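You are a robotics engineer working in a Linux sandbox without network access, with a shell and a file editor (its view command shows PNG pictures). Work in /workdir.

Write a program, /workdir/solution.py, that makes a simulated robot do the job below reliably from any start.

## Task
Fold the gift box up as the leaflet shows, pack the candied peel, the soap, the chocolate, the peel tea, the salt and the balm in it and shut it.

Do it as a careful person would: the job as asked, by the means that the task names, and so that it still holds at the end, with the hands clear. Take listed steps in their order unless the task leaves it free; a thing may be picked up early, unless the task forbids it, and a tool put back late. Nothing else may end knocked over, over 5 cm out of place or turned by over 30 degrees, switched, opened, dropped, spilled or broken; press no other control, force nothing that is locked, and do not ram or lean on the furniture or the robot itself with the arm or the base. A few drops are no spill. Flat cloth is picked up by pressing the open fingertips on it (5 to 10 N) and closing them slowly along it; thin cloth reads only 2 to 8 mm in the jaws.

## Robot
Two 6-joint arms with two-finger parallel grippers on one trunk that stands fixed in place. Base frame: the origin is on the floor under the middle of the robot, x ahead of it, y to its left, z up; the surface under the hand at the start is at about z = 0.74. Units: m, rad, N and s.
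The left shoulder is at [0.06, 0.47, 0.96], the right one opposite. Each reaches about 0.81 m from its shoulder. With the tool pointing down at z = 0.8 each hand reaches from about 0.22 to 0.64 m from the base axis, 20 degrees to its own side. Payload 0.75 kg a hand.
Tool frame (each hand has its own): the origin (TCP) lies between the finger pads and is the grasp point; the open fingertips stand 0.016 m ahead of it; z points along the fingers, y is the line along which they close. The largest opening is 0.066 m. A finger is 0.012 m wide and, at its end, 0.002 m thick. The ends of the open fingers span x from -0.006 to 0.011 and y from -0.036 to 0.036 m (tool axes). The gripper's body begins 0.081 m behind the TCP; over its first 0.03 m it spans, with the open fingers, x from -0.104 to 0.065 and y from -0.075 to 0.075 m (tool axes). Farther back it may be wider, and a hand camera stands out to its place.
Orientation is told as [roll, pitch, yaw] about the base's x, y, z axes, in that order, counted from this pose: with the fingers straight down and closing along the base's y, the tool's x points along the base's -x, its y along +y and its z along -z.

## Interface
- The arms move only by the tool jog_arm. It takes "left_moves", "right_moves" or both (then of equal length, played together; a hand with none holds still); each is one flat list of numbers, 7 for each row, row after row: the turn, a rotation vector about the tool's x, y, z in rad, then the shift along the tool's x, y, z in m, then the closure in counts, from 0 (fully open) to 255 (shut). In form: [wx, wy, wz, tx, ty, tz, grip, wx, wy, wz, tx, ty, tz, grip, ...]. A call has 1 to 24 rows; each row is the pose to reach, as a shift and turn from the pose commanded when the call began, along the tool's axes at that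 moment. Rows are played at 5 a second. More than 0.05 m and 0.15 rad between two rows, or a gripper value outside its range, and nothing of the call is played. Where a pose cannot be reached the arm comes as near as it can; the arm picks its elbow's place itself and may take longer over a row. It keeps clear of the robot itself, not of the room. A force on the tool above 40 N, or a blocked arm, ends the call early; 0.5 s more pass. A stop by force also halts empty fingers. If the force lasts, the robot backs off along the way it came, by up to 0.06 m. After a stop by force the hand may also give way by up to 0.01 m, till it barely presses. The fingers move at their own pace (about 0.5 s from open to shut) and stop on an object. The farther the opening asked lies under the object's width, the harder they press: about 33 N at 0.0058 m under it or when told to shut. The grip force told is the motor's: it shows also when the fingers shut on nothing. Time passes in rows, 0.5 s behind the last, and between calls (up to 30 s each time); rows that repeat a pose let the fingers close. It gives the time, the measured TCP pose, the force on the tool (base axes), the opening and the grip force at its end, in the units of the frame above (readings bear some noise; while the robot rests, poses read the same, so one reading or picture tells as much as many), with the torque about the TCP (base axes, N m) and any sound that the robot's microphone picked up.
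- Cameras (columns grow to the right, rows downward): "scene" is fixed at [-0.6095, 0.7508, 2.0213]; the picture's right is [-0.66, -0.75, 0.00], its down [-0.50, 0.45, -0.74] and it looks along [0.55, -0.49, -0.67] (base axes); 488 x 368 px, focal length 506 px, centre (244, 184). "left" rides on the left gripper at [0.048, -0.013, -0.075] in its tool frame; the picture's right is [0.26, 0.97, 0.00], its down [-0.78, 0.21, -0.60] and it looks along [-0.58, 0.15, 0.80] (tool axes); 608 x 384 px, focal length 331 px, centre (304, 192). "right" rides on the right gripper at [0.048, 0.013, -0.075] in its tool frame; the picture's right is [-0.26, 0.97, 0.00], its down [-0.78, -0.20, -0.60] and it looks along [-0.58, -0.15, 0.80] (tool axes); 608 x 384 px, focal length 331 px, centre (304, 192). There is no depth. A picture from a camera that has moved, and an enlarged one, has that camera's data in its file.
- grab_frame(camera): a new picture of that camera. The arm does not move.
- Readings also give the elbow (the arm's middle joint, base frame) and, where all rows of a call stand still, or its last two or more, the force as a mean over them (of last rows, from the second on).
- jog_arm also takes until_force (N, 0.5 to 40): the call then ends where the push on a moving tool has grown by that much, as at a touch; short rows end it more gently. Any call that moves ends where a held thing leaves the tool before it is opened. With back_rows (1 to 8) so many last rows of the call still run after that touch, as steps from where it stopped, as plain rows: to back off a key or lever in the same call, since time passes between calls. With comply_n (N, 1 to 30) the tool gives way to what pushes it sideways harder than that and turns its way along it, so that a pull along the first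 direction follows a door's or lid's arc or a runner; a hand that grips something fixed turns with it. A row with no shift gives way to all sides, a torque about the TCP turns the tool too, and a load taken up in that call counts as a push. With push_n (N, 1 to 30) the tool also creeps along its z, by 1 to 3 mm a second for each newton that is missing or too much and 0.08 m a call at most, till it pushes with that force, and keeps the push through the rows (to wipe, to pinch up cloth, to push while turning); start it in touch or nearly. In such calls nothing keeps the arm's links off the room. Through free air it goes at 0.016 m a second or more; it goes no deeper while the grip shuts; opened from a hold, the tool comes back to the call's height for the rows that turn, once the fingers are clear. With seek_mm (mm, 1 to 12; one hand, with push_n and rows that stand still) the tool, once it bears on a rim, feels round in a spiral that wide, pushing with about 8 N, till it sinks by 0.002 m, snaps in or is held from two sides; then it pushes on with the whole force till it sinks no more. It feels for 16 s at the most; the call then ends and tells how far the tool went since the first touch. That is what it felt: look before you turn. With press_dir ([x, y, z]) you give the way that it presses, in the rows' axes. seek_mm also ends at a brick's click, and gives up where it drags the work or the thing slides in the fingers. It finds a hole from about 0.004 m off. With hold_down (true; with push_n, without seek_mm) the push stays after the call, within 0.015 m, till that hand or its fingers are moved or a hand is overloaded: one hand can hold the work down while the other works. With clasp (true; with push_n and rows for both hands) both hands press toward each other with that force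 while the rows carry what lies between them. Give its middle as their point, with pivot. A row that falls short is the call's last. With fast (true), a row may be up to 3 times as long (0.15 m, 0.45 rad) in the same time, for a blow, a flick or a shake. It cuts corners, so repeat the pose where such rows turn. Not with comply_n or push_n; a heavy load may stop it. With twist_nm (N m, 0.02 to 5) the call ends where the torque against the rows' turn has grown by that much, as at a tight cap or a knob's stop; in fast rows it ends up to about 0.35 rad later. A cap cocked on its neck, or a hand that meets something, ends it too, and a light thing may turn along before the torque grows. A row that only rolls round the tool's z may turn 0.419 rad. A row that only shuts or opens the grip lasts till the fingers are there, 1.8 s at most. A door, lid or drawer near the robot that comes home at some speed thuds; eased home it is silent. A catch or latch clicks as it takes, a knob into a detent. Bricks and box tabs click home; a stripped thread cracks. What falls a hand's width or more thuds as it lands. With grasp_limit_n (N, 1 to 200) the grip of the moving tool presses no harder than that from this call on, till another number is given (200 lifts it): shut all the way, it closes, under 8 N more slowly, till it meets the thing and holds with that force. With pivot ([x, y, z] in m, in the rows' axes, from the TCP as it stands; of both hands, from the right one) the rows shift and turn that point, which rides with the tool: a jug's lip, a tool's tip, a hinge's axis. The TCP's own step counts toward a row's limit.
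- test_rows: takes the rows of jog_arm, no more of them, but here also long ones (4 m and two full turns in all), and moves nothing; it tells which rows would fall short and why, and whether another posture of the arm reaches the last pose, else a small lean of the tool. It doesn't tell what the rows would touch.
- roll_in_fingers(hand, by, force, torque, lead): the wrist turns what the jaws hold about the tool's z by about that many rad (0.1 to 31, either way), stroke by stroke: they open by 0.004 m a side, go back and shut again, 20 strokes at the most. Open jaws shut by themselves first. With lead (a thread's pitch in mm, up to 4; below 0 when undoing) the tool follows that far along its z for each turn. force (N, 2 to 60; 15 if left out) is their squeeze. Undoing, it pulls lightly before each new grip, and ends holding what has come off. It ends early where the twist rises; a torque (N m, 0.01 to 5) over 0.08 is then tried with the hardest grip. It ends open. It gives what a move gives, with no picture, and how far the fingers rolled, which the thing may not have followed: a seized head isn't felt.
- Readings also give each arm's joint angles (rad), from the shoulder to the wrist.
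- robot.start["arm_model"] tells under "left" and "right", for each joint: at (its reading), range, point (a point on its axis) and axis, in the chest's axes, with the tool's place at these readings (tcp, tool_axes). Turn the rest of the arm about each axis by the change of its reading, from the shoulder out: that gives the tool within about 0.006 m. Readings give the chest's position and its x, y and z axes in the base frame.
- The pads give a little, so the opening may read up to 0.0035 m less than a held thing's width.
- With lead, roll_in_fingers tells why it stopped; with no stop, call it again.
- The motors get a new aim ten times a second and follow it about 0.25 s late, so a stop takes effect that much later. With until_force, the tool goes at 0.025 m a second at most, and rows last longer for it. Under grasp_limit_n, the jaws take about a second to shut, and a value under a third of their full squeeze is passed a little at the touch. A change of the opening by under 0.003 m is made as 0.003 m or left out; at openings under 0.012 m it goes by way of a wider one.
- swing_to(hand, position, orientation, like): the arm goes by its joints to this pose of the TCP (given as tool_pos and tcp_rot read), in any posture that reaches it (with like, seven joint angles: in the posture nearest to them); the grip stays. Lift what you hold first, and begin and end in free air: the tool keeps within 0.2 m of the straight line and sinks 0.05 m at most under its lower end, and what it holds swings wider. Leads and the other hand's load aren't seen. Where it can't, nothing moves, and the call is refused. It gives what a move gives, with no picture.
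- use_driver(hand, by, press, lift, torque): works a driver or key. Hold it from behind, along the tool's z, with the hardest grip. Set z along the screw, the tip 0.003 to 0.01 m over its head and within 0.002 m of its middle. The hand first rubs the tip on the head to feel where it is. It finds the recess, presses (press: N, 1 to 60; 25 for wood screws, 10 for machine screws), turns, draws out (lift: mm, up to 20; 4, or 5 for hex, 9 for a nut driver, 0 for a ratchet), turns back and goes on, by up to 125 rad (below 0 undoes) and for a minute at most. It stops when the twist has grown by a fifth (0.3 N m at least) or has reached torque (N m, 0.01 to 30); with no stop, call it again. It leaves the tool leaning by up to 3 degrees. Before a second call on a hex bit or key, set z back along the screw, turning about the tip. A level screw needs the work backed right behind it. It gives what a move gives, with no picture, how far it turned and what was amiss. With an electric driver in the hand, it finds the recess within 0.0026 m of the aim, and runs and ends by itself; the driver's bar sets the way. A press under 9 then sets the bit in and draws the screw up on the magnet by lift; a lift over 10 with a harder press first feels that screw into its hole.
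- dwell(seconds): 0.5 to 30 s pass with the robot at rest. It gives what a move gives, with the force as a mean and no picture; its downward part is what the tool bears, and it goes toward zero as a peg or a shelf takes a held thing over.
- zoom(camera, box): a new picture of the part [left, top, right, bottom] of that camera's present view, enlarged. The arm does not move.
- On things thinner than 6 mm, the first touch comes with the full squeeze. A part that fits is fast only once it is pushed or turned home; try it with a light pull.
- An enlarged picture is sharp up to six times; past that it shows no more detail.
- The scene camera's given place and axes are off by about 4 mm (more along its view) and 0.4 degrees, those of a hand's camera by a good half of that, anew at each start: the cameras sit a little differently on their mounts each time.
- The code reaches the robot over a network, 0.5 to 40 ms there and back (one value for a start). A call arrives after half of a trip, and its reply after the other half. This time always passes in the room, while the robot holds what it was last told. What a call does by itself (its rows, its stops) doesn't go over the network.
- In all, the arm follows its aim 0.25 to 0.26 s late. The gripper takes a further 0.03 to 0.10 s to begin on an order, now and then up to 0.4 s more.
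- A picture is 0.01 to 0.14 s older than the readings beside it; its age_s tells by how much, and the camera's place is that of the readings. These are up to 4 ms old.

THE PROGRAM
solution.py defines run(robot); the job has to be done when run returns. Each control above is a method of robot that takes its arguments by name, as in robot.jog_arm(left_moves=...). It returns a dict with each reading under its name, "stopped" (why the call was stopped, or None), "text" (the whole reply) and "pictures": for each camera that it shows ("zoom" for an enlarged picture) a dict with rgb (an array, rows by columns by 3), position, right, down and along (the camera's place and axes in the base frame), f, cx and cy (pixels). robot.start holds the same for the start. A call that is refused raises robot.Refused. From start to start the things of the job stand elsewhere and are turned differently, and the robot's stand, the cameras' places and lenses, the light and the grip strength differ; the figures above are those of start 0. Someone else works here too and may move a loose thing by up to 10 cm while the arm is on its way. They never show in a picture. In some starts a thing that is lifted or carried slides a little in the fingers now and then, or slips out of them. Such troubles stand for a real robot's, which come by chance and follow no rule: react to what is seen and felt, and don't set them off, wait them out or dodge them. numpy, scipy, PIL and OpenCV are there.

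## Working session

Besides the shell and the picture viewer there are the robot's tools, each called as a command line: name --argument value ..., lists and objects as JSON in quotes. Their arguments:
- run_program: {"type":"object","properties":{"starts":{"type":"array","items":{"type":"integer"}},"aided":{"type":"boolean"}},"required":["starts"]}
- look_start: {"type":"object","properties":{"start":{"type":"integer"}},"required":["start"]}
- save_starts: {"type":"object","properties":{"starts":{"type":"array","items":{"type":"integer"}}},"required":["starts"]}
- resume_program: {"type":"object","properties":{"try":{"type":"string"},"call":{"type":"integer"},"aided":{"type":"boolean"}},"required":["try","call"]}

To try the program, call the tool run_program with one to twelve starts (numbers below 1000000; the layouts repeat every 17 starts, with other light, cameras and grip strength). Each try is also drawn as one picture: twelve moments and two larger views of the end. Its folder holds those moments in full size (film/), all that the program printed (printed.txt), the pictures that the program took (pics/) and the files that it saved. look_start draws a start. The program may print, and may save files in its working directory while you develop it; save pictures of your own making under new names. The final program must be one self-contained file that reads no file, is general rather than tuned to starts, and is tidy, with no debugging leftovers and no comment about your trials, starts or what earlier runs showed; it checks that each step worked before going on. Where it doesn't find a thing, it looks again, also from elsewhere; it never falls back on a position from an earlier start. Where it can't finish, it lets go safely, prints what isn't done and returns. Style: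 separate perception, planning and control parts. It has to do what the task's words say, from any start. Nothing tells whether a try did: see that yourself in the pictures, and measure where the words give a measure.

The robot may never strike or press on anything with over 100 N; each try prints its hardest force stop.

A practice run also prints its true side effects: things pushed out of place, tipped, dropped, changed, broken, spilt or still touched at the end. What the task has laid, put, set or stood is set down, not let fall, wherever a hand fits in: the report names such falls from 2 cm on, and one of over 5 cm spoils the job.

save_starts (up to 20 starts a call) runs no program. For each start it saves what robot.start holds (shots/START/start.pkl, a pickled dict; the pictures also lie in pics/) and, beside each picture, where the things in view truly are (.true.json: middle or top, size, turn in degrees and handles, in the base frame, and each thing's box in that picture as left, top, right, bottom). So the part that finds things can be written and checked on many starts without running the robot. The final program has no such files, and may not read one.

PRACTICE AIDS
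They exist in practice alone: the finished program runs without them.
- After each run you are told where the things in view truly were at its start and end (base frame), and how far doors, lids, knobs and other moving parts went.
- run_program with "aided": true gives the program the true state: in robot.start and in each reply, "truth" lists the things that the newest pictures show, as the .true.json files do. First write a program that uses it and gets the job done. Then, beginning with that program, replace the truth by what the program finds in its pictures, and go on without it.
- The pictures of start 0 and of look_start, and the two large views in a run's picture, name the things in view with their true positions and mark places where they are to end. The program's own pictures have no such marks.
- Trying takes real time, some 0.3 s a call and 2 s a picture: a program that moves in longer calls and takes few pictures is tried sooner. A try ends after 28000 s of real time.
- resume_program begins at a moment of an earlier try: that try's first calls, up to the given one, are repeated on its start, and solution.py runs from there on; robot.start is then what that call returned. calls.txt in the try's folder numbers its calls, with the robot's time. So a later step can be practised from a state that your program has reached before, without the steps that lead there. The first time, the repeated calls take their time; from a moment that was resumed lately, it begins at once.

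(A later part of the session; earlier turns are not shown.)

```bash
cd /workdir && cat src/d_planning.py
```

```text
# ======================================================================
# Planning: the moves that the job is made of
# ======================================================================

CLEAR = 0.12
LOOKOUTS = {
    "left": [(-0.15, 0.3, 2.1, 0.85, 1.5, -0.1), (0.35, 0.2, 2.0, 0.15, 0.35, -1.65), (0.2, -0.1, 2.6, 1.3, 0.5, -2.1),
             (0.45, 0.65, 1.3, 0.0, 1.35, -2.15), (1.4, 0.55, 1.5, -1.25, 1.0, -2.35),
             (1.55, 0.1, 2.3, -1.65, 1.05, -1.85), (1.2, 0.6, 1.15, -0.1, 1.7, 0.65)],
    "right": [(0.6, 0.2, 2.1, -0.25, 0.4, -0.5), (1.4, 0.45, 1.6, -1.1, 0.75, -2.6), (0.6, 0.9, 0.85, 0.4, 1.6, -1.05),
              (0.1, 0.45, 2.0, 0.95, 1.3, -1.3), (1.4, 0.5, 1.4, -0.55, 1.6, 0.8), (0.3, 0.75, 1.4, 1.1, 1.15, 2.55),
              (0.15, -0.3, 2.6, 1.6, 0.8, 1.5)]}
PARKED = {hand: hand_pose(vec(0.33, -0.36 * MIRROR[hand], 0.97), -UP, vec(0, 1, 0)) for hand in HANDS}


# Where along its crease a flat panel is taken, how deep it is, how far it is to stay folded, how far it may be bent,
# how the hand sways along the crease, how hard it pins the card, and where the camera then looks.
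Flat = namedtuple("Flat", "at depth enough most sway force look")
FLATS = {"left side": Flat(0.04, 0.0547, 70, 139, 0, 15, (-0.1, 0.0)),
         "right side": Flat(0.06, 0.0547, 70, 139, -0.15, 17, (0.1, 0.0)),
         "inner wall": Flat(0, 0.0524, 52, 112, 0, 21, (0, -0.13)),
         "left lid wing": Flat(0.016, 0.047, 82, 170, 0, 14, (-0.1, 0.17)),
         "right lid wing": Flat(0.016, 0.047, 82, 170, 0.2, 17, (0.1, 0.17)),
         "lid flap": Flat(0, 0.0462, 45, 95, 0, 16, (0, 0.32))}


def outward(hand, point):
    """The level direction from that hand's shoulder to a point."""
    return unit((point - SHOULDER[hand]) * [1, 1, 0])


def tries(count, trouble):
    """Counts the attempts at a step, and fails when they are used up."""
    yield from range(count)
    raise Failed(trouble)


class Moves:
    """What the hands can do with the box, and what is known of it."""

    def __init__(self, body):
        self.body, self.arms = body, body.arms
        self.box = Box(FOLDING_PLACE)
        self.firm = ()

    def note(self, text):
        pass

    # ---- getting about ----

    def move(self, hand, steps, speed=0.15):
        if not self.body.move(speed=speed, **{hand: steps}):
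            raise Failed(f"the {hand} hand met something")

    def rise(self, hand, height=CLEAR):
        """Lets go of any push and takes the hand straight up."""
        arm = self.arms[hand]
        here = arm.tool if arm.push.any() else arm.goal
        if here[2, 3] < TABLE + height - 0.005:
            self.move(hand, [Step(here, push=0), shifted(here, UP * (TABLE + height - here[2, 3]))])

    def go_over(self, hand, T, width, height=CLEAR):
        """Takes the hand up and across, till it stands over the pose T with that opening."""
        arm = self.arms[hand]
        self.rise(hand, height)
        for _ in range(3):
            if arm.adrift:
                self.body.swing(hand, arm.aim)
            if self.body.travel(hand, arm.joints(shifted(T, UP * max(TABLE + height - T[2, 3], 0))), width):
                if width is not None and abs(arm.width - width) > 0.002:
                    self.body.wait(2.0)
                return
            self.body.move(**{hand: [shifted(arm.goal, 0.04 * UP)]})
        raise Failed(f"the {hand} hand met something on its way")

    def park(self, hand):
        for _ in tries(3, f"the {hand} hand could not be drawn clear"):
            with self.attempt():
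                return self.go_over(hand, PARKED[hand], None)

    def make_good(self, hand, T, local=TIP, ways=(1, 1, 1), within=0.0012):
        """Moves on by what a point of the hand still lacks of its place in the pose T."""
        arm = self.arms[hand]
        for _ in range(4):
            lack = (apply(T, local) - apply(arm.tool, local)) * ways
            if np.linalg.norm(lack) < within:
                break
            self.move(hand, [shifted(arm.goal, 0.8 * lack * min(1, 0.01 / np.linalg.norm(lack)))], 0.03)

    def stand_off(self):
        """Both hands let go of what they hold or touch, and draw back."""
        for hand, arm in sorted(self.arms.items(), key=lambda item: -item[1].push[2]):
            if arm.tool[2, 3] < TABLE + CLEAR + 0.03:
                self.body.relax(hand, min(arm.width + 0.015, OPEN) if arm.width > 0.0015 else 0.0)
                with suppress(Failed):
                    self.move(hand, [shifted(arm.goal, 0.01 * UP - 0.03 * arm.goal[:3, 2])], 0.06)
                with suppress(Failed):
                    self.rise(hand)

    @contextmanager
    def attempt(self):
        """Frees the hands where what is tried within goes wrong, so that it can be looked at and tried again."""
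        try:
            yield
        except Failed as why:
            self.note(f"MISSED {why}")
            self.stand_off()

    # ---- looking ----

    def look_round(self, hand):
        """Views of the table in very different postures of that arm; they also tell its camera's colour cast."""
        arm, views = self.arms[hand], []
        for joints in LOOKOUTS[hand]:
            self.body.travel(hand, vec(*joints), OPEN)
            views.append(self.body.look(hand))
        self.park(hand)
        arm.cast = colour_cast(views)
        for view in views:
            view.balance(arm.cast)
        return views

    def get_bearings(self):
        """Finds the flat blank, and by it how both arms truly stand."""
        for hand in HANDS:
            self.body.swing(hand, self.arms[hand].joints(PARKED[hand]))
        for _ in tries(4, "the flat box was not found"):
            found = calibrate_on_blank([view for hand in HANDS for view in self.look_round(hand)])
            if found:
                errors, self.box = found
                for hand in HANDS:
                    self.arms[hand].errors = errors[hand]
                return

    def view_of(self, hand, point, distance=0.28, way=None, slope=66):
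        """Looks at a point, as nearly along the level direction `way` and from that slope as the arm allows."""
        arm = self.arms[hand]
        ways = [outward(hand, point)] if way is None else [unit(way), outward(hand, point)]
        stances = list(product(ways, [*range(slope, 20, -4), *range(slope, 100, 4)]))

        def tool(way, slope):
            right, along = np.cross(UP, way), leaning(way, 100 - slope)
            place = point - distance * leaning(way, 90 - slope)
            return pose(np.column_stack([right, np.cross(along, right), along]), place) @ inverse(arm.told_mount)

        for _ in tries(3, f"the {hand} hand could not get a view of its work"):
            with self.attempt():
                self.go_over(hand, arm.easiest(tool(*stance) for stance in stances), OPEN)
                return self.body.look(hand)

    def survey(self, hand, x, y, names=(), distance=0.28, guesses=(), **how):
        """Looks at that part of the box, if need be from farther off, and brings what is known of it up to date."""
        for k in tries(3, "the box was lost from sight"):
            view = self.view_of(hand, self.box.point(x + 0.02 * k, y), distance + 0.04 * k, **how)
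            box, agreement = likeliest_box(view, guesses or [self.box], names, self.firm)
            self.note_fit(view, box, agreement)
            if agreement.share() > (0.75, 0.65, 0.5)[k]:
                self.box = box
                return view

    # ---- holding and shifting the box ----

    def press(self, hand, x, y, force, lean):
        """Presses the shut fingers on a panel that lies flat, and learns by the touch how high they truly are."""
        arm = self.arms[hand]
        T = finger_pose(self.box.point(x, y, CARD / 2), leaning(vec(0, MIRROR[hand], 0), lean), vec(0, 1, 0))
        self.go_over(hand, T, 0)
        self.move(hand, [shifted(T, 0.012 * UP)])
        self.move(hand, [T, Step(push=-force / 2 * UP), Step(push=-force * UP)], 0.03)
        lift = arm.lift + TABLE + CARD - arm.lowest()
        if abs(lift) > 0.0045:
            raise Failed(f"the {hand} fingers did not come down on the card")
        arm.lift = lift

    def slide(self, place):
        """The left hand presses on the box's floor and slides the box to that place, where it goes on holding it."""
        arm = self.arms["left"]
        self.press("left", 0, 0.04, 15, 35)
        shift = vec(*(place[:2] - self.box.place[:2]), 0)
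        end = apply(arm.tool, TIP) + shift
        self.move("left", [shifted(arm.goal, shift)], 0.06)
        self.box = self.box.moved(shift)
        for _ in range(5):
            lack = (end - apply(arm.tool, TIP)) * [1, 1, 0]
            if np.linalg.norm(lack) < 0.002:
                break
            self.move("left", [shifted(arm.goal, lack)], 0.04)
        self.move("left", [arm.tool], 0.04)

    def take(self, hand, name, point, along, states, force=15, depth=0.035, width=0.03):
        """Grips a standing panel so that the hand can follow it through those states of the box."""
        arm = self.arms[hand]
        grips = [Grip(name, point, along, side) for side in (1, -1)]
        grips = [grip for grip in grips if all(arm.at_ease(grip.on(box)) for box in states)]
        if not grips:
            raise Failed(f"the {hand} hand cannot reach the {name}")
        grip = min(grips, key=lambda grip: max(abs(arm.joints(grip.on(box))[5]) for box in states))
        T = pose(grip.on(states[0])[:3, :3], grip.on(self.box)[:3, 3])
        above = shifted(T, -depth * T[:3, 2])
        self.go_over(hand, above, width)
        self.move(hand, [above])
        self.make_good(hand, above, within=0.002)
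        self.body.limit_grip(hand, force)
        self.move(hand, [shifted(arm.goal, depth * T[:3, 2])], 0.06)
        self.make_good(hand, T)
        self.move(hand, [Step(width=0)] * 6)
        self.note("  gripped")
        if not 0.0008 < arm.width < 0.008:
            raise Failed(f"the {name} is not in the fingers")
        return grip

    def let_go(self, hand, width=0.026, depth=0.04):
        arm = self.arms[hand]
        self.move(hand, [Step(arm.tool, push=0)] + [Step(width=width)] * 2, 0.05)
        self.move(hand, [shifted(arm.goal, -depth * arm.goal[:3, 2])], 0.08)

    def carry(self, place):
        """The left hand takes the box to that place by its near side."""
        arm, start = self.arms["left"], self.box.place
        way = [Box(start + t * (place - start), self.box.angles) for t in np.linspace(0, 1, 5)]
        self.take("left", "left side", (-0.129, 0.04, 0), (1, 0), way)
        held = inverse(self.box.frame) @ arm.tool
        self.move("left", [shifted(box.frame @ held, 0.004 * UP) for box in way] + [way[-1].frame @ held], 0.07)
        self.box = way[-1]
        self.make_good("left", self.box.frame @ held, within=0.002)
        self.let_go("left")

    def bring_to(self, place, within=0.012, askew=4):
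        """Sees to it that the box is at that place and, once it has a side to be taken by, square to the robot."""
        for _ in tries(5, "the box could not be put in place"):
            flat = self.box.fold("left side") < 60
            if apart(self.box.place, place) < within and (flat or abs(self.box.place[2] - place[2]) < rad(askew)):
                return
            self.park("right")
            with self.attempt():
                (self.slide if flat else self.carry)(place)
            self.survey("left", 0, 0.04)

    # ---- folding a panel that lies flat, with one hand ----

    def land(self, hand, T, width, force, aside=0.0):
        """Comes down from above, by `aside` beside the pose T, then goes to that pose and presses there."""
        hover, high = shifted(T, 0.006 * UP), shifted(T, 0.06 * UP + aside)
        self.go_over(hand, high, width)
        self.move(hand, [high])
        self.make_good(hand, high, within=0.002)
        self.move(hand, [shifted(hover, aside), hover], 0.08)
        self.make_good(hand, hover)
        self.move(hand, [shifted(self.arms[hand].goal, -0.006 * UP), Step(push=-force / 2 * UP),
                         Step(push=-force * UP)], 0.03)

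    def skim(self, hand, local, end):
        """Slides a fingertip over the table to that place, and eases it up wherever it sticks."""
        arm = self.arms[hand]
        for _ in range(9):
            lack = (end - apply(arm.tool, local)) * [1, 1, 0]
            if np.linalg.norm(lack) < 0.0015:
                break
            stuck = apart(arm.goal[:3, 3], arm.tool[:3, 3]) > 0.005
            self.move(hand, [shifted(arm.goal, 0.0012 * UP if stuck else 0.9 * lack)], 0.02)
        self.note(f"  skimmed {_} lack {np.linalg.norm(lack) * 1000:.1f} low {(arm.lowest() - TABLE) * 1000:.1f}")

    def stroke(self, name, force):
        """One left finger pins the card behind a crease, while the other takes the panel's edge up."""
        at, depth, _, most, sway, _, _ = FLATS[name]
        hand, arm, crease, sway = "left", self.arms["left"], Crease(self.box, name, at), self.box.way(0, sway)
        side = 1 if np.cross(crease.up, crease.out) @ outward(hand, crease.hinge) < 0 else -1
        reach, height = depth * np.cos(rad(crease.fold)), depth * np.sin(rad(max(crease.fold, 0)))
        flat = crease.fold < 9

        def rolled(point, finger, degrees, gap):
            return finger_pose(point, unit(sway - crease.way(degrees + 90)), side * crease.way(degrees), finger, gap)

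        self.body.limit_grip(hand, 12 if flat else 8)
        if flat:
            width = min(depth + (0.004 if name == "inner wall" else 0.014), OPEN)
            foot = crease.hinge + (depth + 0.006) * crease.out - CARD / 2 * UP
            self.land(hand, rolled(foot, side, -6, width), width, 3)
            self.skim(hand, pad_end(side, width), foot - 0.007 * crease.out)
            foot = apply(arm.tool, pad_end(side, width)) * [1, 1, 0] + TABLE * UP
            self.move(hand, [Step(rolled(foot, side, -5, width), push=-(force + 3) * UP)], 0.02)
            level = arm.lowest(side)
            for degrees in np.arange(-3.3, 1.5, 0.35):
                self.move(hand, [rolled(foot, side, degrees, width)], 0.02)
                if arm.lowest(side) > max(level + 0.0003, arm.lowest(-side) - 0.0033):
                    break
            self.note(f"  level {degrees:.1f} rise {(arm.lowest(side) - level) * 1000:.2f}")
            start, back, height = degrees - 0.4, arm.width - depth, 0.0
        else:
            start, back = -1.0, min(OPEN - 0.005 - reach + FLARE * height, 0.032)
            T = rolled(crease.hinge - back * crease.out + CARD / 2 * UP, -side, start, OPEN)
            self.land(hand, T, OPEN, force, 0.006 * crease.out)
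        pin = apply(arm.tool, pad_end(-side, arm.width)) * [1, 1, 0] + (TABLE + CARD) * UP
        back = back if flat else (crease.hinge - pin) @ crease.out

        def lead(degrees):
            """By how much the panel is ahead of the hand's roll while its edge sticks to the finger."""
            return np.arcsin(min((height + back * np.sin(rad(degrees))) / depth, 0.93))

        def carried(degrees):
            gap = depth * np.cos(lead(degrees)) + back * np.cos(rad(degrees)) - FLARE * height
            return Step(rolled(pin, -side, degrees, gap), gap - (0.010 if flat else 0.007))

        roll = next((a for a in range(42, 15, -1)
                     if a + np.degrees(lead(a)) <= most and arm.reaches(rolled(pin, -side, a, 0), 0.05)), 15)
        self.move(hand, [carried(start)] * 5, 0.02)
        self.note("  touch")
        if flat:
            self.move(hand, [carried(a) for a in np.r_[np.arange(start, 4, 0.5), np.linspace(4, 16, 9)]], 0.035)
            self.body.wait(4.0)
            self.note("  paused")
        rolls = np.linspace(16, roll, 17) if flat else np.r_[np.arange(start, 4), np.linspace(4, roll, 17)]
        self.move(hand, [carried(a) for a in rolls], 0.035)
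        fold = roll + np.degrees(lead(roll))
        if lead(roll) > rad(58) and most > 120:
            self.note("  rolled")
            lean = rad(roll) + FLARE
            fold = min(np.degrees(lean + np.arccos(-np.cos(lean) * back / depth)), most)
            gap = (back * np.sin(rad(fold)) + CARD) / np.sin(rad(fold - roll))
            self.body.limit_grip(hand, 16)
            self.move(hand, [Step(rolled(pin, -side, roll, gap), max(gap - 0.006, 0), -(force + 2) * UP)], 0.008)
        self.body.wait(6.0)
        self.note(f"  held {fold:.0f} back {back * 1000:.1f} grip {arm.grip * 1000:.1f}")
        self.move(hand, [Step(rolled(pin, -side, roll, OPEN), OPEN, -10 * UP)], 0.02)
        self.move(hand, [Step(arm.tool, push=0), shifted(rolled(pin, -side, roll, OPEN), 0.005 * UP),
                         shifted(rolled(pin + 0.004 * crease.out, -side, 15, OPEN), 0.012 * UP)], 0.06)
        self.box = self.box.folded({name: rad(min(rest_after(fold), 90))})

    def check_fold(self, name, before):
        """Looks at a stroked panel from where its edge tells its fold best, and trusts no more than the stroke gave."""
        (x, y), most = FLATS[name].look, self.box.angles[name] + rad(15)
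        self.survey("left", x * np.interp(before, (5, 40), (1.5, 0.6)), y, [name], way=self.box.way(0, -1))
        self.box = self.box.folded({name: min(self.box.angles[name], most)})

    def fold_flat_panel(self, name, place):
        """Strokes a panel up until it stays folded far enough: more firmly after a slip, less so after a stop."""
        plan, extra = FLATS[name], 0
        for _ in tries(18, f"the {name} would not fold"):
            before, change = self.box.fold(name), -3
            if before > plan.enough:
                return
            self.bring_to(place, 0.035, 9)
            with self.attempt():
                self.stroke(name, plan.force + extra)
                change = 2
            self.check_fold(name, before)
            self.note(f"{name} force {plan.force + extra}")
            if change < 0 or self.box.fold(name) < before + 5:
                extra = np.clip(extra + change, -6, 6)
```

```bash
cd /workdir && sed -n 1,300p src/e_job.py
```

```text
# ======================================================================
# Planning: the job, step by step
# ======================================================================

EAR_PLACE = vec(0.368, 0.21, 0.0)
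FRONT_PLACE = vec(0.36, 0.025, 0.0)
LID_PLACE = vec(0.415, 0.03, 0.0)
PACKING_PLACE = vec(0.36, -0.02, 0.0)
FRONT = ("front wall", "wall top", "inner wall")
FRONT_STATES = [(0, 0, 60), (20, 0, 55), (36, 5, 52), (52, 32, 72), (90, 85, 95)]
RISING_STATES = [(0, 0), (6, 14), (44, 10)]
SHUTTING_STATES = [(44, 12, 58), (48, 32, 58), (51, 51, 60), (88, 78, 87), (88, 93, 87)]
TRAY = {"left side": 89, "right side": 89, "left front ear": 90, "right front ear": 90}
ROLL_COURSE = [(0, 55), (8, 80), (13, 105), (25, 120), (60, 120)]
RIDGE_Y, RIDGE_Z = -0.0765, 0.0595
FORMER_X = 0.068
BACKSTOP_Y = HALF_Y + CARD / 2 + 0.0015
SLOTS = {False: [(0.056, -0.024), (-0.056, -0.024), (0.0, 0.034)],
         True: [(0.057, 0.032), (-0.057, 0.032), (0.0, -0.023)]}
GIFT_SPOTS = sorted((vec(x, y, TABLE) for x in np.arange(0.28, 0.73, 0.04) for y in np.arange(-0.54, -0.05, 0.04)),
                    key=lambda spot: apart(spot, (0.4, -0.26)))
GRASP_HEIGHT, GRASP_FORCE = 0.007, 4


def in_radians(degrees):
    return {name: rad(angle) for name, angle in degrees.items()}


def past_leaflet(points):
    """How far the points reach into the room ahead that is left to the leaflet."""
    points = points[points[:, 1] < 0.23]
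    return np.max(points[:, 0] - 0.595 - 0.3 * (points[:, 2] - TABLE), initial=-1.0)


def free_slot(gift, taken):
    """The first slot for a gift of that shape that is clear of the places taken, or else the least crowded."""
    return max(SLOTS[gift.round], key=lambda slot: min([0.04] + [apart(slot, place) for place in taken]))


class Job(Moves):
    """The leaflet's steps, each tried until it is seen to be done."""

    # ---- the sides and their ears ----

    def fold_sides(self):
        shift = vec(0.335, 0.145 - 0.09 * self.box.place[2], 0) - self.box.point(-HALF_X, 0.04)
        allowed = max(past_leaflet(self.box.corners()), 0)
        shift[0] -= max(past_leaflet(self.box.moved(shift).corners()) - allowed, 0)
        for name, place in (("left side", self.box.moved(shift).place), ("right side", FOLDING_PLACE)):
            self.bring_to(place)
            self.fold_flat_panel(name, place)

    def square_side(self, name, end=146.5):
        """Presses a side down into the box, farther than a stroke takes it, so that it stays upright."""
        arm, crease = self.arms["left"], Crease(self.box, name, 0.03)

        def on_side(degrees):
            along = leaning(-crease.out, np.interp(degrees, (78, 135), (14, 5)))
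            return hand_pose(crease.point(degrees, 0.045, CARD / 2 + 0.002), along, self.box.way(1, 0))

        start, force = shifted(on_side(min(crease.fold, 76)), 0.012 * crease.out), 10
        self.go_over("left", start, 0)
        self.move("left", [start])
        self.note(f"  beside {self.box.local(apply(arm.tool, TIP)) * 1000}")
        self.move("left", [on_side(a) for a in np.linspace(78, end, 8)], 0.04)
        for _ in range(12):
            self.move("left", [Step(push=-force * UP)] * 3)
            force = np.clip(force + 0.7 * (end - crease.angle_of(apply(arm.tool, TIP))), 0, 34)
            self.note(f"  side {crease.angle_of(apply(arm.tool, TIP)):.1f} next {force:.0f} {self.box.local(apply(arm.tool, TIP)) * 1000}")
        self.move("left", [Step(arm.tool, push=0)] + [on_side(a) for a in np.linspace(140, 80, 6)] + [start], 0.05)

    def square_sides(self):
        self.bring_to(EAR_PLACE)
        for name in ("left side", "right side"):
            ears = [ear for ear in NAMES if PANELS[ear][0] == name]
            for _ in tries(3, f"the {name} would not stand upright"):
                self.bring_to(EAR_PLACE, 0.03, 12)
                with self.attempt():
                    self.hold_blank(0, -0.11)
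                    self.square_side(name)
                    self.box = self.box.folded(in_radians({name: 87} | dict.fromkeys(ears, -12)))
                self.survey("left", 0, 0, [name, *ears])
                self.note(name)
                if self.box.fold(name) > 83:
                    break

    def hold_blank(self, x, y):
        """The right hand presses there on the part of the blank that still lies flat, unless it does so already."""
        right = self.arms["right"]
        if not right.push.any() or apart(right.tool[:3, 3], self.box.point(x, y)) > 0.04:
            self.park("left")
            self.press("right", x, y, 15, 38)

    def fold_ear(self, name, end=155):
        """Grips an ear, turns it well past square, holds it there and brings it back to where it rests."""
        wall, (x, y), _, _ = PANELS[name]
        across, along = np.sign(x), np.sign(y)

        def states(*degrees):
            return [self.box.folded({wall: rad(89.5), name: rad(a)}) for a in np.linspace(*degrees, 8)]

        there, back = states(max(self.box.fold(name), -22), end), states(end, rest_after(end) - 4)
        grip = self.take("left", name, (across * 0.131, along * 0.119, 0), (-across, 0), there, 20)
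        self.move("left", [grip.on(box) for box in there], 0.05)
        self.make_good("left", grip.on(there[-1]))
        self.body.wait(6.0)
        self.note("  turned")
        self.box = self.box.folded({name: back[-1].angles[name]})
        self.move("left", [grip.on(box) for box in back], 0.05)
        self.let_go("left")

    def fold_ears(self):
        for name, hold in (("left back ear", -0.06), ("right back ear", -0.06), ("right front ear", -0.06),
                           ("left front ear", 0.07)):
            for _ in tries(4, f"the {name} would not fold"):
                self.bring_to(EAR_PLACE, 0.03, 12)
                with self.attempt():
                    self.hold_blank(hold, -0.175)
                    self.fold_ear(name)
                self.survey("left", 0, 0, [name])
                self.note(name)
                if self.box.fold(name) > 83:
                    break
        self.park("right")

    # ---- the front wall ----

    def front(self, wall, top, inner):
        return self.box.folded(in_radians(dict(zip(FRONT, (wall, top, inner)))))

    def raise_front_wall(self):
        """Grips the inner wall and lifts the front wall by it, long enough for its crease to set."""
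        wall, inner = self.box.fold("front wall"), self.box.fold("inner wall")
        there = [self.front(a, 0, b) for a, b in np.linspace((wall, inner), (70, 46), 9)]
        back = [self.front(a, 0, b) for a, b in np.linspace((70, 46), (40, 54), 4)]
        grip = self.take("right", "inner wall", (-0.05, -0.185, 0), (0, 1), there, 20)
        self.move("right", [grip.on(box) for box in there], 0.05)
        self.make_good("right", grip.on(there[-1]))
        self.body.wait(6.0)
        self.note("  raised")
        self.move("right", [grip.on(box) for box in back], 0.05)
        self.box = back[-1]
        self.let_go("right")

    def under_front_wall(self, degrees, force=0, off=0.0):
        """The open right hand with its lower fingertip on the front wall, folded by that angle."""
        crease, inward = Crease(self.box, "front wall", FORMER_X), self.box.way(0, 1)
        tip = crease.point(degrees, 0.053 - 0.0003 * self.box.fold("wall top"), CARD / 2 + off)
        return Step(hand_pose(tip, leaning(inward, 52), inward, pad_end(-1, OPEN)), OPEN,
                    force * crease.way(degrees + 90))

    def former(self, top, inner):
        """One fingertip on the upright front wall and the other on the inner wall, with its creases so folded."""
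        box, inward = self.front(90, top, inner), self.box.way(0, 1)
        tip = Crease(box, "front wall", FORMER_X).point(90, 0.033)
        span = Crease(box, "inner wall", FORMER_X).point(inner, 0.026) - tip
        lean = np.clip(np.degrees(np.arctan2(span @ UP, span @ inward)), -3, 52)
        gap = min(np.linalg.norm(span), OPEN)
        return Step(hand_pose(tip, leaning(inward, lean), inward, pad_end(-1, gap)), gap,
                    5 * inward - 3 * np.sin(rad(top + inner)) * UP)

    def roll_front_wall(self):
        """One finger stands the front wall up against the ears; the other then draws the inner wall over and down."""
        right, wall = self.arms["right"], self.box.fold("front wall")
        under = self.under_front_wall(wall, off=0.006).tool
        start = shifted(under, -0.05 * under[:3, 2])
        self.body.limit_grip("right", 30)
        self.go_over("right", start, OPEN)
        self.move("right", [start])
        self.make_good("right", start, within=0.002)
        self.move("right", [under], 0.05)
        self.note("  ready")
        self.move("right", [self.under_front_wall(a, f) for a, f in np.linspace((wall, 1), (94, 6), 8)], 0.04)
        self.box = self.box.moved(self.box.way(0, self.box.local(apply(right.tool, pad_end(-1, right.width)))[1]
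                                               + HALF_Y + CARD / 2))
        self.note(f"  up {self.box.place * 1000}")
        self.move("right", [self.former(*ROLL_COURSE[0])], 0.03)
        for first, last in zip(ROLL_COURSE, ROLL_COURSE[1:]):
            self.move("right", [self.former(*state) for state in np.linspace(first, last, 8)], 0.04)
            self.note(f"  formed {np.round(last[:3])}")
        self.move("right", [Step(width=0)] * 8)
        self.body.wait(3.0)
        self.note("  squeezed")
        self.check_front_held()
        self.move("right", [Step(right.tool, push=0)], 0.02)
        self.box = self.front(90, 35, 128).folded(in_radians(TRAY))

    def check_front_held(self):
        if not 0.005 < self.arms["right"].width < 0.024:
            raise Failed("the front wall is not between the fingers")

    def press_tabs_home(self):
        """The left fingers press on the wall's top, beside the right ones that hold it folded, till the tabs click."""
        self.survey("left", -0.03, 0.01, distance=0.3, slope=54)
        self.note("  seen")
        self.check_front_held()
        T = hand_pose(self.box.point(-0.078, RIDGE_Y, RIDGE_Z), leaning(self.box.way(0.18, -1), 31), self.box.way(1, 0))
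        away = shifted(T, self.box.way(0, 0.06, 0.05))
        self.go_over("left", away, 0)
        self.move("left", [shifted(T, 0.012 * UP)])
        self.make_good("left", shifted(T, 0.012 * UP))
        self.move("left", [shifted(self.arms["left"].goal, -0.012 * UP)], 0.02)
        clicks = self.body.clicks
        self.move("left", [Step(push=-force * UP) for force in (5, 10, 15)], 0.02)
        for _ in range(4):
            for squeeze, force in ((30, 15), (14, 24), (8, 29), (5, 32)):
                self.body.limit_grip("right", squeeze)
                self.move("left", [Step(push=-force * UP)] * 10)
                self.note(f"  squeeze {squeeze} push {force}")
            if self.body.clicks > clicks:
                break
        self.body.wait(4.0)
        self.move("left", [Step(self.arms["left"].tool, push=0), shifted(T, 0.012 * UP), away])
        self.let_go("right", 0.03)

    def fold_front(self):
        self.fold_flat_panel("inner wall", EAR_PLACE)
        for k in tries(5, "the front wall would not lock"):
            self.bring_to(FRONT_PLACE, 0.009)
            with self.attempt():
                self.press("left", 0, 0.04, 15, 35)
                self.survey("right", 0, -0.1, ["inner wall"] if self.box.fold("front wall") < 28 else ())
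                self.note("front held")
                for _ in range(3):
                    if self.box.fold("front wall") > 28:
                        self.roll_front_wall()
                        self.press_tabs_home()
                        break
                    self.raise_front_wall()
                    self.survey("right", 0, -0.07, ["front wall", "inner wall"])
                    self.note("front raised")
            self.park("right")
            self.survey("left", 0, -0.04, guesses=[self.front(*state) for state in FRONT_STATES], slope=58)
            self.note("front")
            if self.box.fold("front wall") > 84 and (self.body.clicks or k > 1):
                break
        self.box = self.front(*FRONT_STATES[-1]).folded(in_radians(TRAY))
        self.firm = (*FRONT, *TRAY)

    # ---- the back wall and the lid ----

    def crease_lid(self):
        """Creases the lid's wings and its flap while the lid still lies on the table."""
        for name in ("left lid wing", "right lid wing", "lid flap"):
            self.bring_to(LID_PLACE, 0.016, 5)
            self.fold_flat_panel(name, LID_PLACE)

    def hold_by_ridge(self):
        """The back of a right finger, which cannot dig in as a tip does, presses on the front wall's top."""
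        T = hand_pose(self.box.point(0, RIDGE_Y + 0.008, RIDGE_Z), leaning(self.box.way(0, 1), 62), self.box.way(0, 1))
        self.go_over("right", T, 0, 0.14)
        self.move("right", [shifted(T, 0.012 * UP)])
        self.make_good("right", shifted(T, 0.012 * UP))
        self.move("right", [shifted(self.arms["right"].goal, -0.012 * UP), Step(push=-6 * UP), Step(push=-12 * UP)], 0.03)

    def back(self, wall, lid, flap=None):
        return self.box.folded(in_radians({"back wall": wall, "lid": lid} | ({"lid flap": flap} if flap else {})))

    def from_behind(self, point, lean):
        """The left hand's pose with its shut fingertips at that point, pointing toward the box's front."""
        return hand_pose(point, leaning(self.box.way(0, -1), lean), self.box.way(0, 1, -1))

    def behind_lid(self, wall, lid, radius, lean=72):
        return self.from_behind(Crease(self.back(wall, lid), "lid").point(lid, radius, CARD / 2 + 0.002), lean)

    def lift_lid(self):
        """Lifts the lid by its flap, so that it stays far enough off the table for a finger to get under it."""
        there = [self.back(0.3 * a, 0.7 * a) for a in np.linspace(self.box.fold("back wall", "lid"), 46, 6)]
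        back = [self.back(0.3 * a, 0.7 * a) for a in np.linspace(46, 18, 4)]
        grip = self.take("left", "lid flap", (0.0, 0.315, 0), (0, -1), there)
        self.move("left", [grip.on(box) for box in there], 0.08)
        self.make_good("left", grip.on(there[-1]), within=0.003)
        self.body.wait(5.0)
        self.note("  lifted")
        self.move("left", [grip.on(box) for box in back], 0.08)
        self.box = back[-1]
        self.let_go("left")
        self.note("  let go")

    def push_back_wall_up(self):
        """The left fingers get under the lid, work down to its crease and push the back wall upright."""
        scoop = [self.from_behind(self.box.point(0, y, z), lean) for y, z, lean in
                 ((0.315, 0.012, 45), (0.272, 0.012, 45), (0.258, 0.06, 70), (0.215, 0.07, 75), (0.165, 0.06, 72))]
        self.go_over("left", scoop[0], 0, 0.14)
        self.move("left", scoop, 0.07)
        self.note("  under")
        for wall, lid in ((30, 36), (45, 33), (60, 32), (75, 30), (90, 28)):
            T = self.behind_lid(wall, lid, 0.048)
            self.move("left", [T], 0.05)
            self.make_good("left", T, within=0.003)
            self.note(f"  wall {wall} {lid}")
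        self.body.wait(6.0)
        self.note("  held")
        self.move("left", [self.behind_lid(70, 22, 0.048), self.behind_lid(45, 12, 0.055)], 0.08)
        self.box = self.back(48, 12)

    def leave_lid(self):
        """The left hand comes straight back, out of the way of a lid that springs open."""
        here = self.arms["left"].tool
```

```bash
cd /workdir && sed -n 301,600p src/e_job.py
```

```text
        out = shifted(here, self.box.way(0, 0.24 - self.box.local(apply(here, TIP))[1]))
        if self.box.local(apply(here, TIP))[1] < 0.23:
            with self.attempt():
                self.move("left", [out, shifted(out, self.box.way(0, 0.02, 0.08))], 0.1)

    def raise_back_wall(self):
        self.bring_to(PACKING_PLACE, 0.008, 3)
        for _ in tries(4, "the back wall would not stand up"):
            with self.attempt():
                self.hold_by_ridge()
                if self.box.fold("back wall", "lid") < 18:
                    self.lift_lid()
                self.push_back_wall_up()
            self.leave_lid()
            self.survey("right", 0, 0.03, ["back wall", "lid"], 0.33, [self.back(*state) for state in RISING_STATES])
            self.note("back wall")
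            if self.box.fold("back wall") > 30:
                return

    # ---- packing ----

    def look_into_box(self):
        """The places on the box's floor where gifts lie."""
        view = self.survey("right", 0, 0, distance=0.33)
        gifts = find_gifts(view, self.box.point(0, 0, CARD / 2), 0.11)
        self.note(f"packed {[(n[:4], np.round(self.box.local(g.foot)[:2] * 1000).tolist()) for n, g in gifts.items()]}")
        return [self.box.local(gift.foot) for gift in gifts.values() if self.box.holds(gift.foot)]

    def look_for_gifts(self, names, distance):
        """Looks over the table from that distance, until those gifts have been seen or all of it has."""
        gifts, unseen = {}, GIFT_SPOTS
        while unseen and len(gifts) < len(names):
            slope = int(np.interp(apart(unseen[0], SHOULDER["right"]), (0.22, 0.38), (82, 66)))
            view = self.view_of("right", unseen[0], distance, slope=slope)
            for gift in find_gifts(view, unseen[0], 0.25, names, self.box).values():
                gifts = {name: other for name, other in gifts.items() if apart(other.foot, gift.foot) > 0.03}
                gifts[gift.name] = gift
            unseen = [spot for spot in unseen[1:] if apart(spot, unseen[0]) > 0.2 or not view.shows(spot, 0.05)]
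        return gifts

    def grasp_pose(self, foot, way, lean):
        """The right hand round a gift, leaning toward `way` and closing across it."""
        return hand_pose(foot + GRASP_HEIGHT * UP, leaning(way, lean), np.cross(UP, way))

    def can_grasp(self, foot, way, lean, others):
        """Whether the arm reaches that grasp, with the hand clear of the leaflet and the other gifts."""
        T = self.grasp_pose(foot, way, lean)
        tips = [apply(T, pad_end(side, OPEN + 0.008)) for side in (1, -1)]
        return (all(self.arms["right"].at_ease(shifted(T, height * UP)) for height in (0, 0.08))
                and past_leaflet(apply(T, np.vstack(hand_hulls(OPEN)))) < max(past_leaflet(foot[None]) + 0.03, 0)
                and all(other.gap_to(tip) > 0.008 for other in others for tip in tips))

    def plain_grasp(self, gift, others):
        """The way and lean of a grasp with which the gift can go into the box, if there is room for one."""
        out = outward("right", gift.foot)
        ways = [turn(rad(a) * UP) @ out for a in range(-120, 121, 30)] if gift.round else [gift.along, -gift.along]
        grasps = [(way, lean) for lean in (12, 18) for way in sorted(ways, key=lambda way: -way @ out)]
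        return next((grasp for grasp in grasps if self.can_grasp(gift.foot, *grasp, others)), None)

    def glance(self, gift, T):
        """The gift as it is seen from close over the grasp T or, where the light blinds that view, from beside it."""
        hovers = [T @ pose(p=shift) for shift in ((0, 0, -0.07), (0, 0.04, -0.11), (0, -0.04, -0.11))]
        self.go_over("right", hovers[0], OPEN)
        for hover in filter(self.arms["right"].reaches, hovers):
            self.move("right", [hover])
            seen = find_gifts(self.body.look("right"), gift.foot, 0.02, [gift.name]).get(gift.name)
            self.note_gift(gift, seen)
            if seen and apart(seen.foot, gift.foot) < 0.022:
                return seen
        raise Failed(f"the {gift.name} is no longer where it was")

    def pick(self, gift, way, lean):
        """Checks where the gift lies, grips it and tells how high the fingertips are over its foot."""
        arm, seen = self.arms["right"], self.glance(gift, self.grasp_pose(gift.foot, way, lean))
        if not gift.round:
            way = max((s * a for a in (seen.along, np.cross(UP, seen.along)) for s in (1, -1)), key=lambda a: a @ way)
        T = self.grasp_pose(seen.foot, way, lean)
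        self.body.limit_grip("right", GRASP_FORCE)
        self.move("right", [shifted(T, 0.022 * UP)], 0.1)
        self.make_good("right", shifted(T, 0.022 * UP))
        self.move("right", [shifted(arm.goal, -0.022 * UP)], 0.05)
        self.make_good("right", T)
        self.move("right", [Step(width=0)] * 9)
        self.note("  picked")
        if not gift.kind.width - 0.005 < arm.width < gift.kind.length + 0.003:
            raise Failed(f"the {gift.name} is not in the fingers")
        return apply(arm.tool, TIP)[2] - TABLE

    def set_down(self, foot, way, lean, height, over):
        """Carries the held gift at the height `over`, sets it down and lets it go."""
        arm = self.arms["right"]
        T = shifted(self.grasp_pose(foot, way, lean), (height - GRASP_HEIGHT) * UP)
        self.go_over("right", T, None, over)
        self.move("right", [shifted(T, 0.022 * UP)], 0.08)
        if not self.holds_gift():
            raise Failed("the gift slipped out of the fingers")
        self.make_good("right", shifted(T, 0.022 * UP))
        self.move("right", [shifted(arm.goal, -0.0225 * UP)], 0.04)
        self.make_good("right", shifted(T, -0.0005 * UP), ways=(0, 0, 1))
        self.note("  down")
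        self.move("right", [Step(width=min(arm.width + 0.007, OPEN))] * 5)
        self.move("right", [shifted(arm.goal, 0.02 * UP)], 0.05)

    def holds_gift(self):
        return self.arms["right"].grip == 0 and self.arms["right"].width > 0.03

    def transfer(self, gift, way, lean, foot, new_way, over):
        """Takes a gift to another place; where the way there is barred, it goes back to its old one."""
        height = self.pick(gift, way, lean)
        try:
            self.set_down(foot, new_way, lean, height, over)
        finally:
            if self.holds_gift():
                self.set_down(gift.foot, way, lean, height, over)

    def fetch(self, gift, others):
        """Brings a gift that lies far out or hemmed in to a free spot near by, where a plain grasp takes it."""
        out = outward("right", gift.foot)
        ways = [turn(rad(a) * UP) @ gift.along for a in range(0, 360, 30 if gift.round else 90)]
        grasps = [(way, lean) for lean in (12, 18, 24, 28, 34, 40, 0) for way in sorted(ways, key=lambda way: -way @ out)]
        spots = [vec(x, y, TABLE) for x in np.arange(0.34, 0.53, 0.03) for y in np.arange(-0.42, -0.2, 0.03)]
        spots = [spot for spot in sorted(spots, key=lambda spot: apart(spot, gift.foot))
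                 if apart(spot, gift.foot) > 0.05 and all(apart(spot, other.foot) > 0.08 for other in others)]
        for way, lean in (grasp for grasp in grasps if self.can_grasp(gift.foot, *grasp, others)):
            for spot, R in product(spots, [turn(rad(a) * UP) for a in (0, 40, -40, 80, -80)]):
                there = Gift(gift.name, spot, R @ gift.along)
                if self.can_grasp(spot, R @ way, lean, others) and self.plain_grasp(there, others):
                    self.transfer(gift, way, lean, spot, R @ way, 0.06)
                    return there
        raise Failed(f"the {gift.name} is out of reach")

    def stow(self, gift, others, slot):
        """Takes a gift from among the others to that slot of the box."""
        if not self.plain_grasp(gift, others):
            gift = self.fetch(gift, others)
        way, lean = self.plain_grasp(gift, others)
        self.transfer(gift, way, lean, self.box.point(*slot, CARD / 2), self.box.way(1, 0), 0.095)

    def pack(self):
        """A gift is packed once it is seen in the box, or was let go there and is nowhere on the table."""
        self.park("left")
        loose, filled, inside = {}, {}, self.look_into_box()
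        for count, name in enumerate(GIFTS):
            for k in tries(9, f"the {name} could not be packed"):
                if name not in loose:
                    loose = self.look_for_gifts(list(GIFTS)[count:] if k < 4 else [name], (0.38, 0.3, 0.43)[k % 3])
                if name in loose:
                    others, loose = loose, {}
                    gift = others.pop(name)
                    filled.pop(name, None)
                    slot = free_slot(gift, [*inside, *filled.values()])
                    with self.attempt():
                        self.stow(gift, others.values(), slot)
                        loose, filled[name] = others, slot
                    inside = self.look_into_box()
                    if len(inside) > count or any(apart(slot, place) < 0.015 for place in inside):
                        break
                elif name in filled:
                    break

    # ---- shutting ----

    def tilt_lid_over(self, end=62):
        """The left fingers stand the back wall up and push the lid over, till its flap hangs above the front wall."""
        wall, lid = self.box.fold("back wall"), self.box.fold("lid")
        near = shifted(self.behind_lid(wall, lid, 0.052), self.box.way(0, 0.01))
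        far = shifted(near, self.box.way(0, 0.08))
        self.go_over("left", shifted(far, self.box.way(0, 0.02)), 0, 0.17)
        self.move("left", [far, near], 0.1)
        course = np.r_[np.linspace((wall, lid, 0.052), (89, max(lid, 28), 0.052), 5),
                       np.linspace((89, max(lid, 28), 0.052), (89, end, 0.08), 5)[1:]]
        self.move("left", [self.behind_lid(*state) for state in course], 0.05)
        self.note("  tilted")
        self.box = self.back(89, end)

    def leave_ridge(self):
        here = self.arms["right"].tool
        self.move("right", [Step(here, push=0)] + [shifted(here, self.box.way(0, y, z)) for y, z in
                                                   ((-0.004, 0.005), (-0.06, 0.01), (-0.07, 0.12))], 0.08)

    def tucker(self, lid, flap, off=0.0, force=0):
        """The open right hand astride the flap's crease: one fingertip on the lid, the other on the flap."""
        box = self.back(90, lid, flap)
        upper = Crease(box, "lid").point(lid, 0.127)
        span = upper - Crease(box, "lid flap").point(flap, 0.03, CARD / 2 + off)
        gap = min(np.linalg.norm(span), OPEN)
        return Step(hand_pose(upper, np.cross(span, box.way(1, 0)), span, pad_end(1, gap)), gap, box.way(0, force))

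    def on_lid(self, lid):
        """The open right hand with just one fingertip on the lid."""
        point, inward = Crease(self.back(90, lid), "lid").point(lid, 0.127), self.box.way(0, 1)
        return Step(hand_pose(point, leaning(inward, 20), inward, pad_end(1, 0.06)), 0.06, 0)

    def take_over_lid(self):
        """The right hand comes down astride the flap's crease and holds the lid in the left one's stead."""
        lid, flap = self.box.fold("back wall", "lid") - 90, self.box.fold("lid flap")
        steps = [self.tucker(a, flap, 0.006) for a in np.linspace(max(lid - 2, 54), max(lid + 2, 64), 4)]
        over = shifted(steps[0].tool, 0.015 * UP)
        self.go_over("right", over, steps[0].width, 0.17)
        self.move("right", [over])
        self.make_good("right", over, within=0.002)
        self.move("right", steps, 0.05)
        self.note("  on lid")

    def feel_back_wall(self):
        """Learns from the left fingers, which lie against the back wall, how far the box has slid."""
        y = self.box.local(apply(self.arms["left"].tool, TIP))[1]
        self.box = self.box.moved(self.box.way(0, y - BACKSTOP_Y))

    def back_the_box(self):
        """The left fingers leave the lid and stand against the back wall, to take what the flap pushes back."""
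        left, T = self.arms["left"], self.from_behind(self.box.point(0, BACKSTOP_Y, 0.047), 70)
        near = shifted(T, self.box.way(0, 0.03))
        self.move("left", [shifted(left.tool, self.box.way(0, 0.02, 0.01)),
                           shifted(near, self.box.way(0, 0.005, 0.04)), near], 0.08)
        self.make_good("left", near, within=0.002)
        self.note("  behind")
        self.move("left", [shifted(left.goal, self.box.way(0, -0.03))], 0.03)
        self.make_good("left", T, ways=(0, 1, 0), within=0.002)
        self.feel_back_wall()
        self.note("  backstop")

    def tuck_flap(self, peak=106):
        """Bends the flap under and lowers the lid till the flap's edge is behind the front wall."""
        right = self.arms["right"]
        for lid, flap, force in ((65, 80, 1), (66, peak, 2)):
            self.move("right", [self.tucker(lid, flap, force=force)], 0.03)
            self.feel_back_wall()
            step = self.tucker(lid, flap)
            self.make_good("right", step.tool, pad_end(-1, step.width), (0, 1, 1), 0.0015)
            self.note(f"  tuck {lid} {flap}")
        lead = right.goal[:3, 3] - step.tool[:3, 3]
        steps = self.tucker(71, peak), self.tucker(76, peak - 4)
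        self.move("right", [Step(shifted(step.tool, lead), step.width) for step in steps], 0.03)
        self.note("  in")

    def press_lid_home(self):
        right, shut = self.arms["right"], self.on_lid(91)
        self.move("right", [self.on_lid(76), self.on_lid(84), shut], 0.03)
        self.make_good("right", shut.tool, pad_end(1, shut.width), (0, 0, 1))
        self.body.wait(8.0)
        self.note("  down")
        self.leave_lid()
        self.note("  left off")
        self.move("right", [shifted(right.goal, 0.005 * UP), shifted(right.goal, 0.04 * UP)], 0.02)
        self.move("right", [shifted(right.goal, self.box.way(0, -0.08, 0.03))], 0.08)
        self.note("  right off")

    def shut(self):
        for _ in tries(4, "the lid would not stay shut"):
            with self.attempt():
                if self.box.fold("back wall", "lid") < 155:
                    self.hold_by_ridge()
                    self.tilt_lid_over()
                    self.leave_ridge()
                    self.survey("right", 0, -0.02, ["lid"], 0.36, slope=50)
                    self.note("half shut")
                    self.take_over_lid()
                    self.back_the_box()
                    self.tuck_flap()
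                else:
                    self.go_over("right", self.on_lid(76).tool, self.on_lid(76).width, 0.15)
                self.press_lid_home()
            self.leave_lid()
            self.park("left")
            self.body.wait(5.0)
            self.survey("right", 0, 0, ["back wall", "lid"], 0.32, [self.back(*state) for state in SHUTTING_STATES],
                        way=self.box.way(1, 0), slope=58)
            self.note("shut")
            if self.box.fold("back wall", "lid") > 175:
                break
        self.park("right")


STEPS = {"finding the flat box": Job.get_bearings, "folding the sides up": Job.fold_sides,
         "squaring the sides": Job.square_sides, "folding the ears in": Job.fold_ears,
         "folding and locking the front wall": Job.fold_front, "creasing the lid's wings and flap": Job.crease_lid,
         "raising the back wall": Job.raise_back_wall, "packing the gifts": Job.pack, "shutting the lid": Job.shut}


def run(robot):
    job, left = Job(Body(robot)), list(STEPS)
    try:
        while left:
            STEPS[left[0]](job)
            del left[0]
        print("The box is folded, packed and shut.")
    except (Failed, robot.Refused) as why:
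        print(f"Stopped because {why}. Not done: {', '.join(left)}.")
        with suppress(Failed, robot.Refused):
            job.stand_off()
```

```bash
cd /workdir && cat dev/lg.sh && ls runs | tail -12 && for n in 214 215 216 217 218 219 220 221 222 223; do echo "== $n"; dev/lg.sh "104_start$n" | grep -E "MISS|POOR|TEXT|STOP.*force" | cut -c1-200; done
```

```text
#!/bin/bash
# lg.sh [run dir pattern] : compact log
d=$(ls -d /workdir/runs/${1:-*} | tail -1); sed -E 's/ +/ /g; s/\[ /[/g; s/ \]/]/g; s/box \[([0-9.]+), ([-0-9.]+), [0-9.]+\]/@\1,\2/' $d/log.txt | { if [ -n "$2" ]; then sed -E "s/ ($2)=[-0-9.]+//g"; else cat; fi; } | cut -c1-230
102_start205
103_start205
104_start214
104_start215
104_start216
104_start217
104_start218
104_start219
104_start220
104_start221
104_start222
104_start223
== 214
== 215
[831] POOR FIT 0.74 (360.8,-17.9,0.9) RS=89 LS=89 RBE=89 LBE=85 RFE=90 LFE=90 FW=90 WT=85 IW=95 BW=45 LID=7 RW=91 LW=93 FLAP=60
== 216
[812] POOR FIT 0.66 (361.0,-18.3,0.3) RS=89 LS=89 RBE=89 LBE=86 RFE=90 LFE=90 FW=90 WT=85 IW=95 BW=41 LID=11 RW=92 LW=93 FLAP=62
[988] POOR FIT 0.60 (360.0,-17.6,-0.6) RS=89 LS=89 RBE=90 LBE=86 RFE=90 LFE=90 FW=90 WT=85 IW=95 BW=43 LID=7 RW=94 LW=95 FLAP=63
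== 217
[857] POOR FIT 0.64 (359.8,-21.4,1.2) RS=89 LS=89 RBE=90 LBE=86 RFE=90 LFE=90 FW=90 WT=85 IW=95 BW=42 LID=12 RW=95 LW=93 FLAP=63
== 218
[796] POOR FIT 0.65 (358.1,-17.6,0.5) RS=89 LS=89 RBE=89 LBE=86 RFE=90 LFE=90 FW=90 WT=85 IW=95 BW=44 LID=8 RW=94 LW=95 FLAP=60
[803] POOR FIT 0.74 (358.5,-17.4,0.4) RS=89 LS=89 RBE=90 LBE=86 RFE=90 LFE=90 FW=90 WT=85 IW=95 BW=45 LID=5 RW=94 LW=94 FLAP=55
== 219
== 220
[797] POOR FIT 0.74 (360.1,-18.8,0.9) RS=89 LS=89 RBE=90 LBE=86 RFE=90 LFE=90 FW=90 WT=85 IW=95 BW=44 LID=10 RW=90 LW=93 FLAP=59
[906] MISSED the gift slipped out of the fingers: (359.7,-19.9,1.0) RS=89 LS=89 RBE=92 LBE=86 RFE=90 LFE=90 FW=90 WT=85 IW=95 BW=44 LID=9 RW=90 LW=93 FLAP=59 sh=0.97 | @0.36,-0.019 y1 t0 RS=88.9 RBE=9
== 221
== 222
[812] POOR FIT 0.73 (359.9,-22.8,0.4) RS=89 LS=89 RBE=90 LBE=86 RFE=90 LFE=90 FW=90 WT=85 IW=95 BW=44 LID=8 RW=88 LW=91 FLAP=63
[897] MISSED the gift slipped out of the fingers: (360.0,-23.7,0.4) RS=89 LS=89 RBE=92 LBE=86 RFE=90 LFE=90 FW=90 WT=85 IW=95 BW=45 LID=8 RW=89 LW=91 FLAP=61 sh=0.95 | @0.36,-0.027 y-1 t0 RS=89.1 LS=8
 STOP 947 stopped in row 3 (right hand): the force on the tool passed its limit at 43 N (the reading
[948] MISSED the right hand met something: (359.8,-23.5,0.3) RS=89 LS=89 RBE=93 LBE=86 RFE=90 LFE=90 FW=90 WT=85 IW=95 BW=45 LID=8 RW=90 LW=91 FLAP=61 sh=0.96 | @0.36,-0.027 y-1 t0 RFE=89.6 LFE=89.6 F
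== 223
[701] POOR FIT 0.70 (361.0,-21.1,1.2) RS=89 LS=89 RBE=90 LBE=86 RFE=90 LFE=90 FW=90 WT=85 IW=95 BW=42 LID=13 RW=93 LW=95 FLAP=53
```

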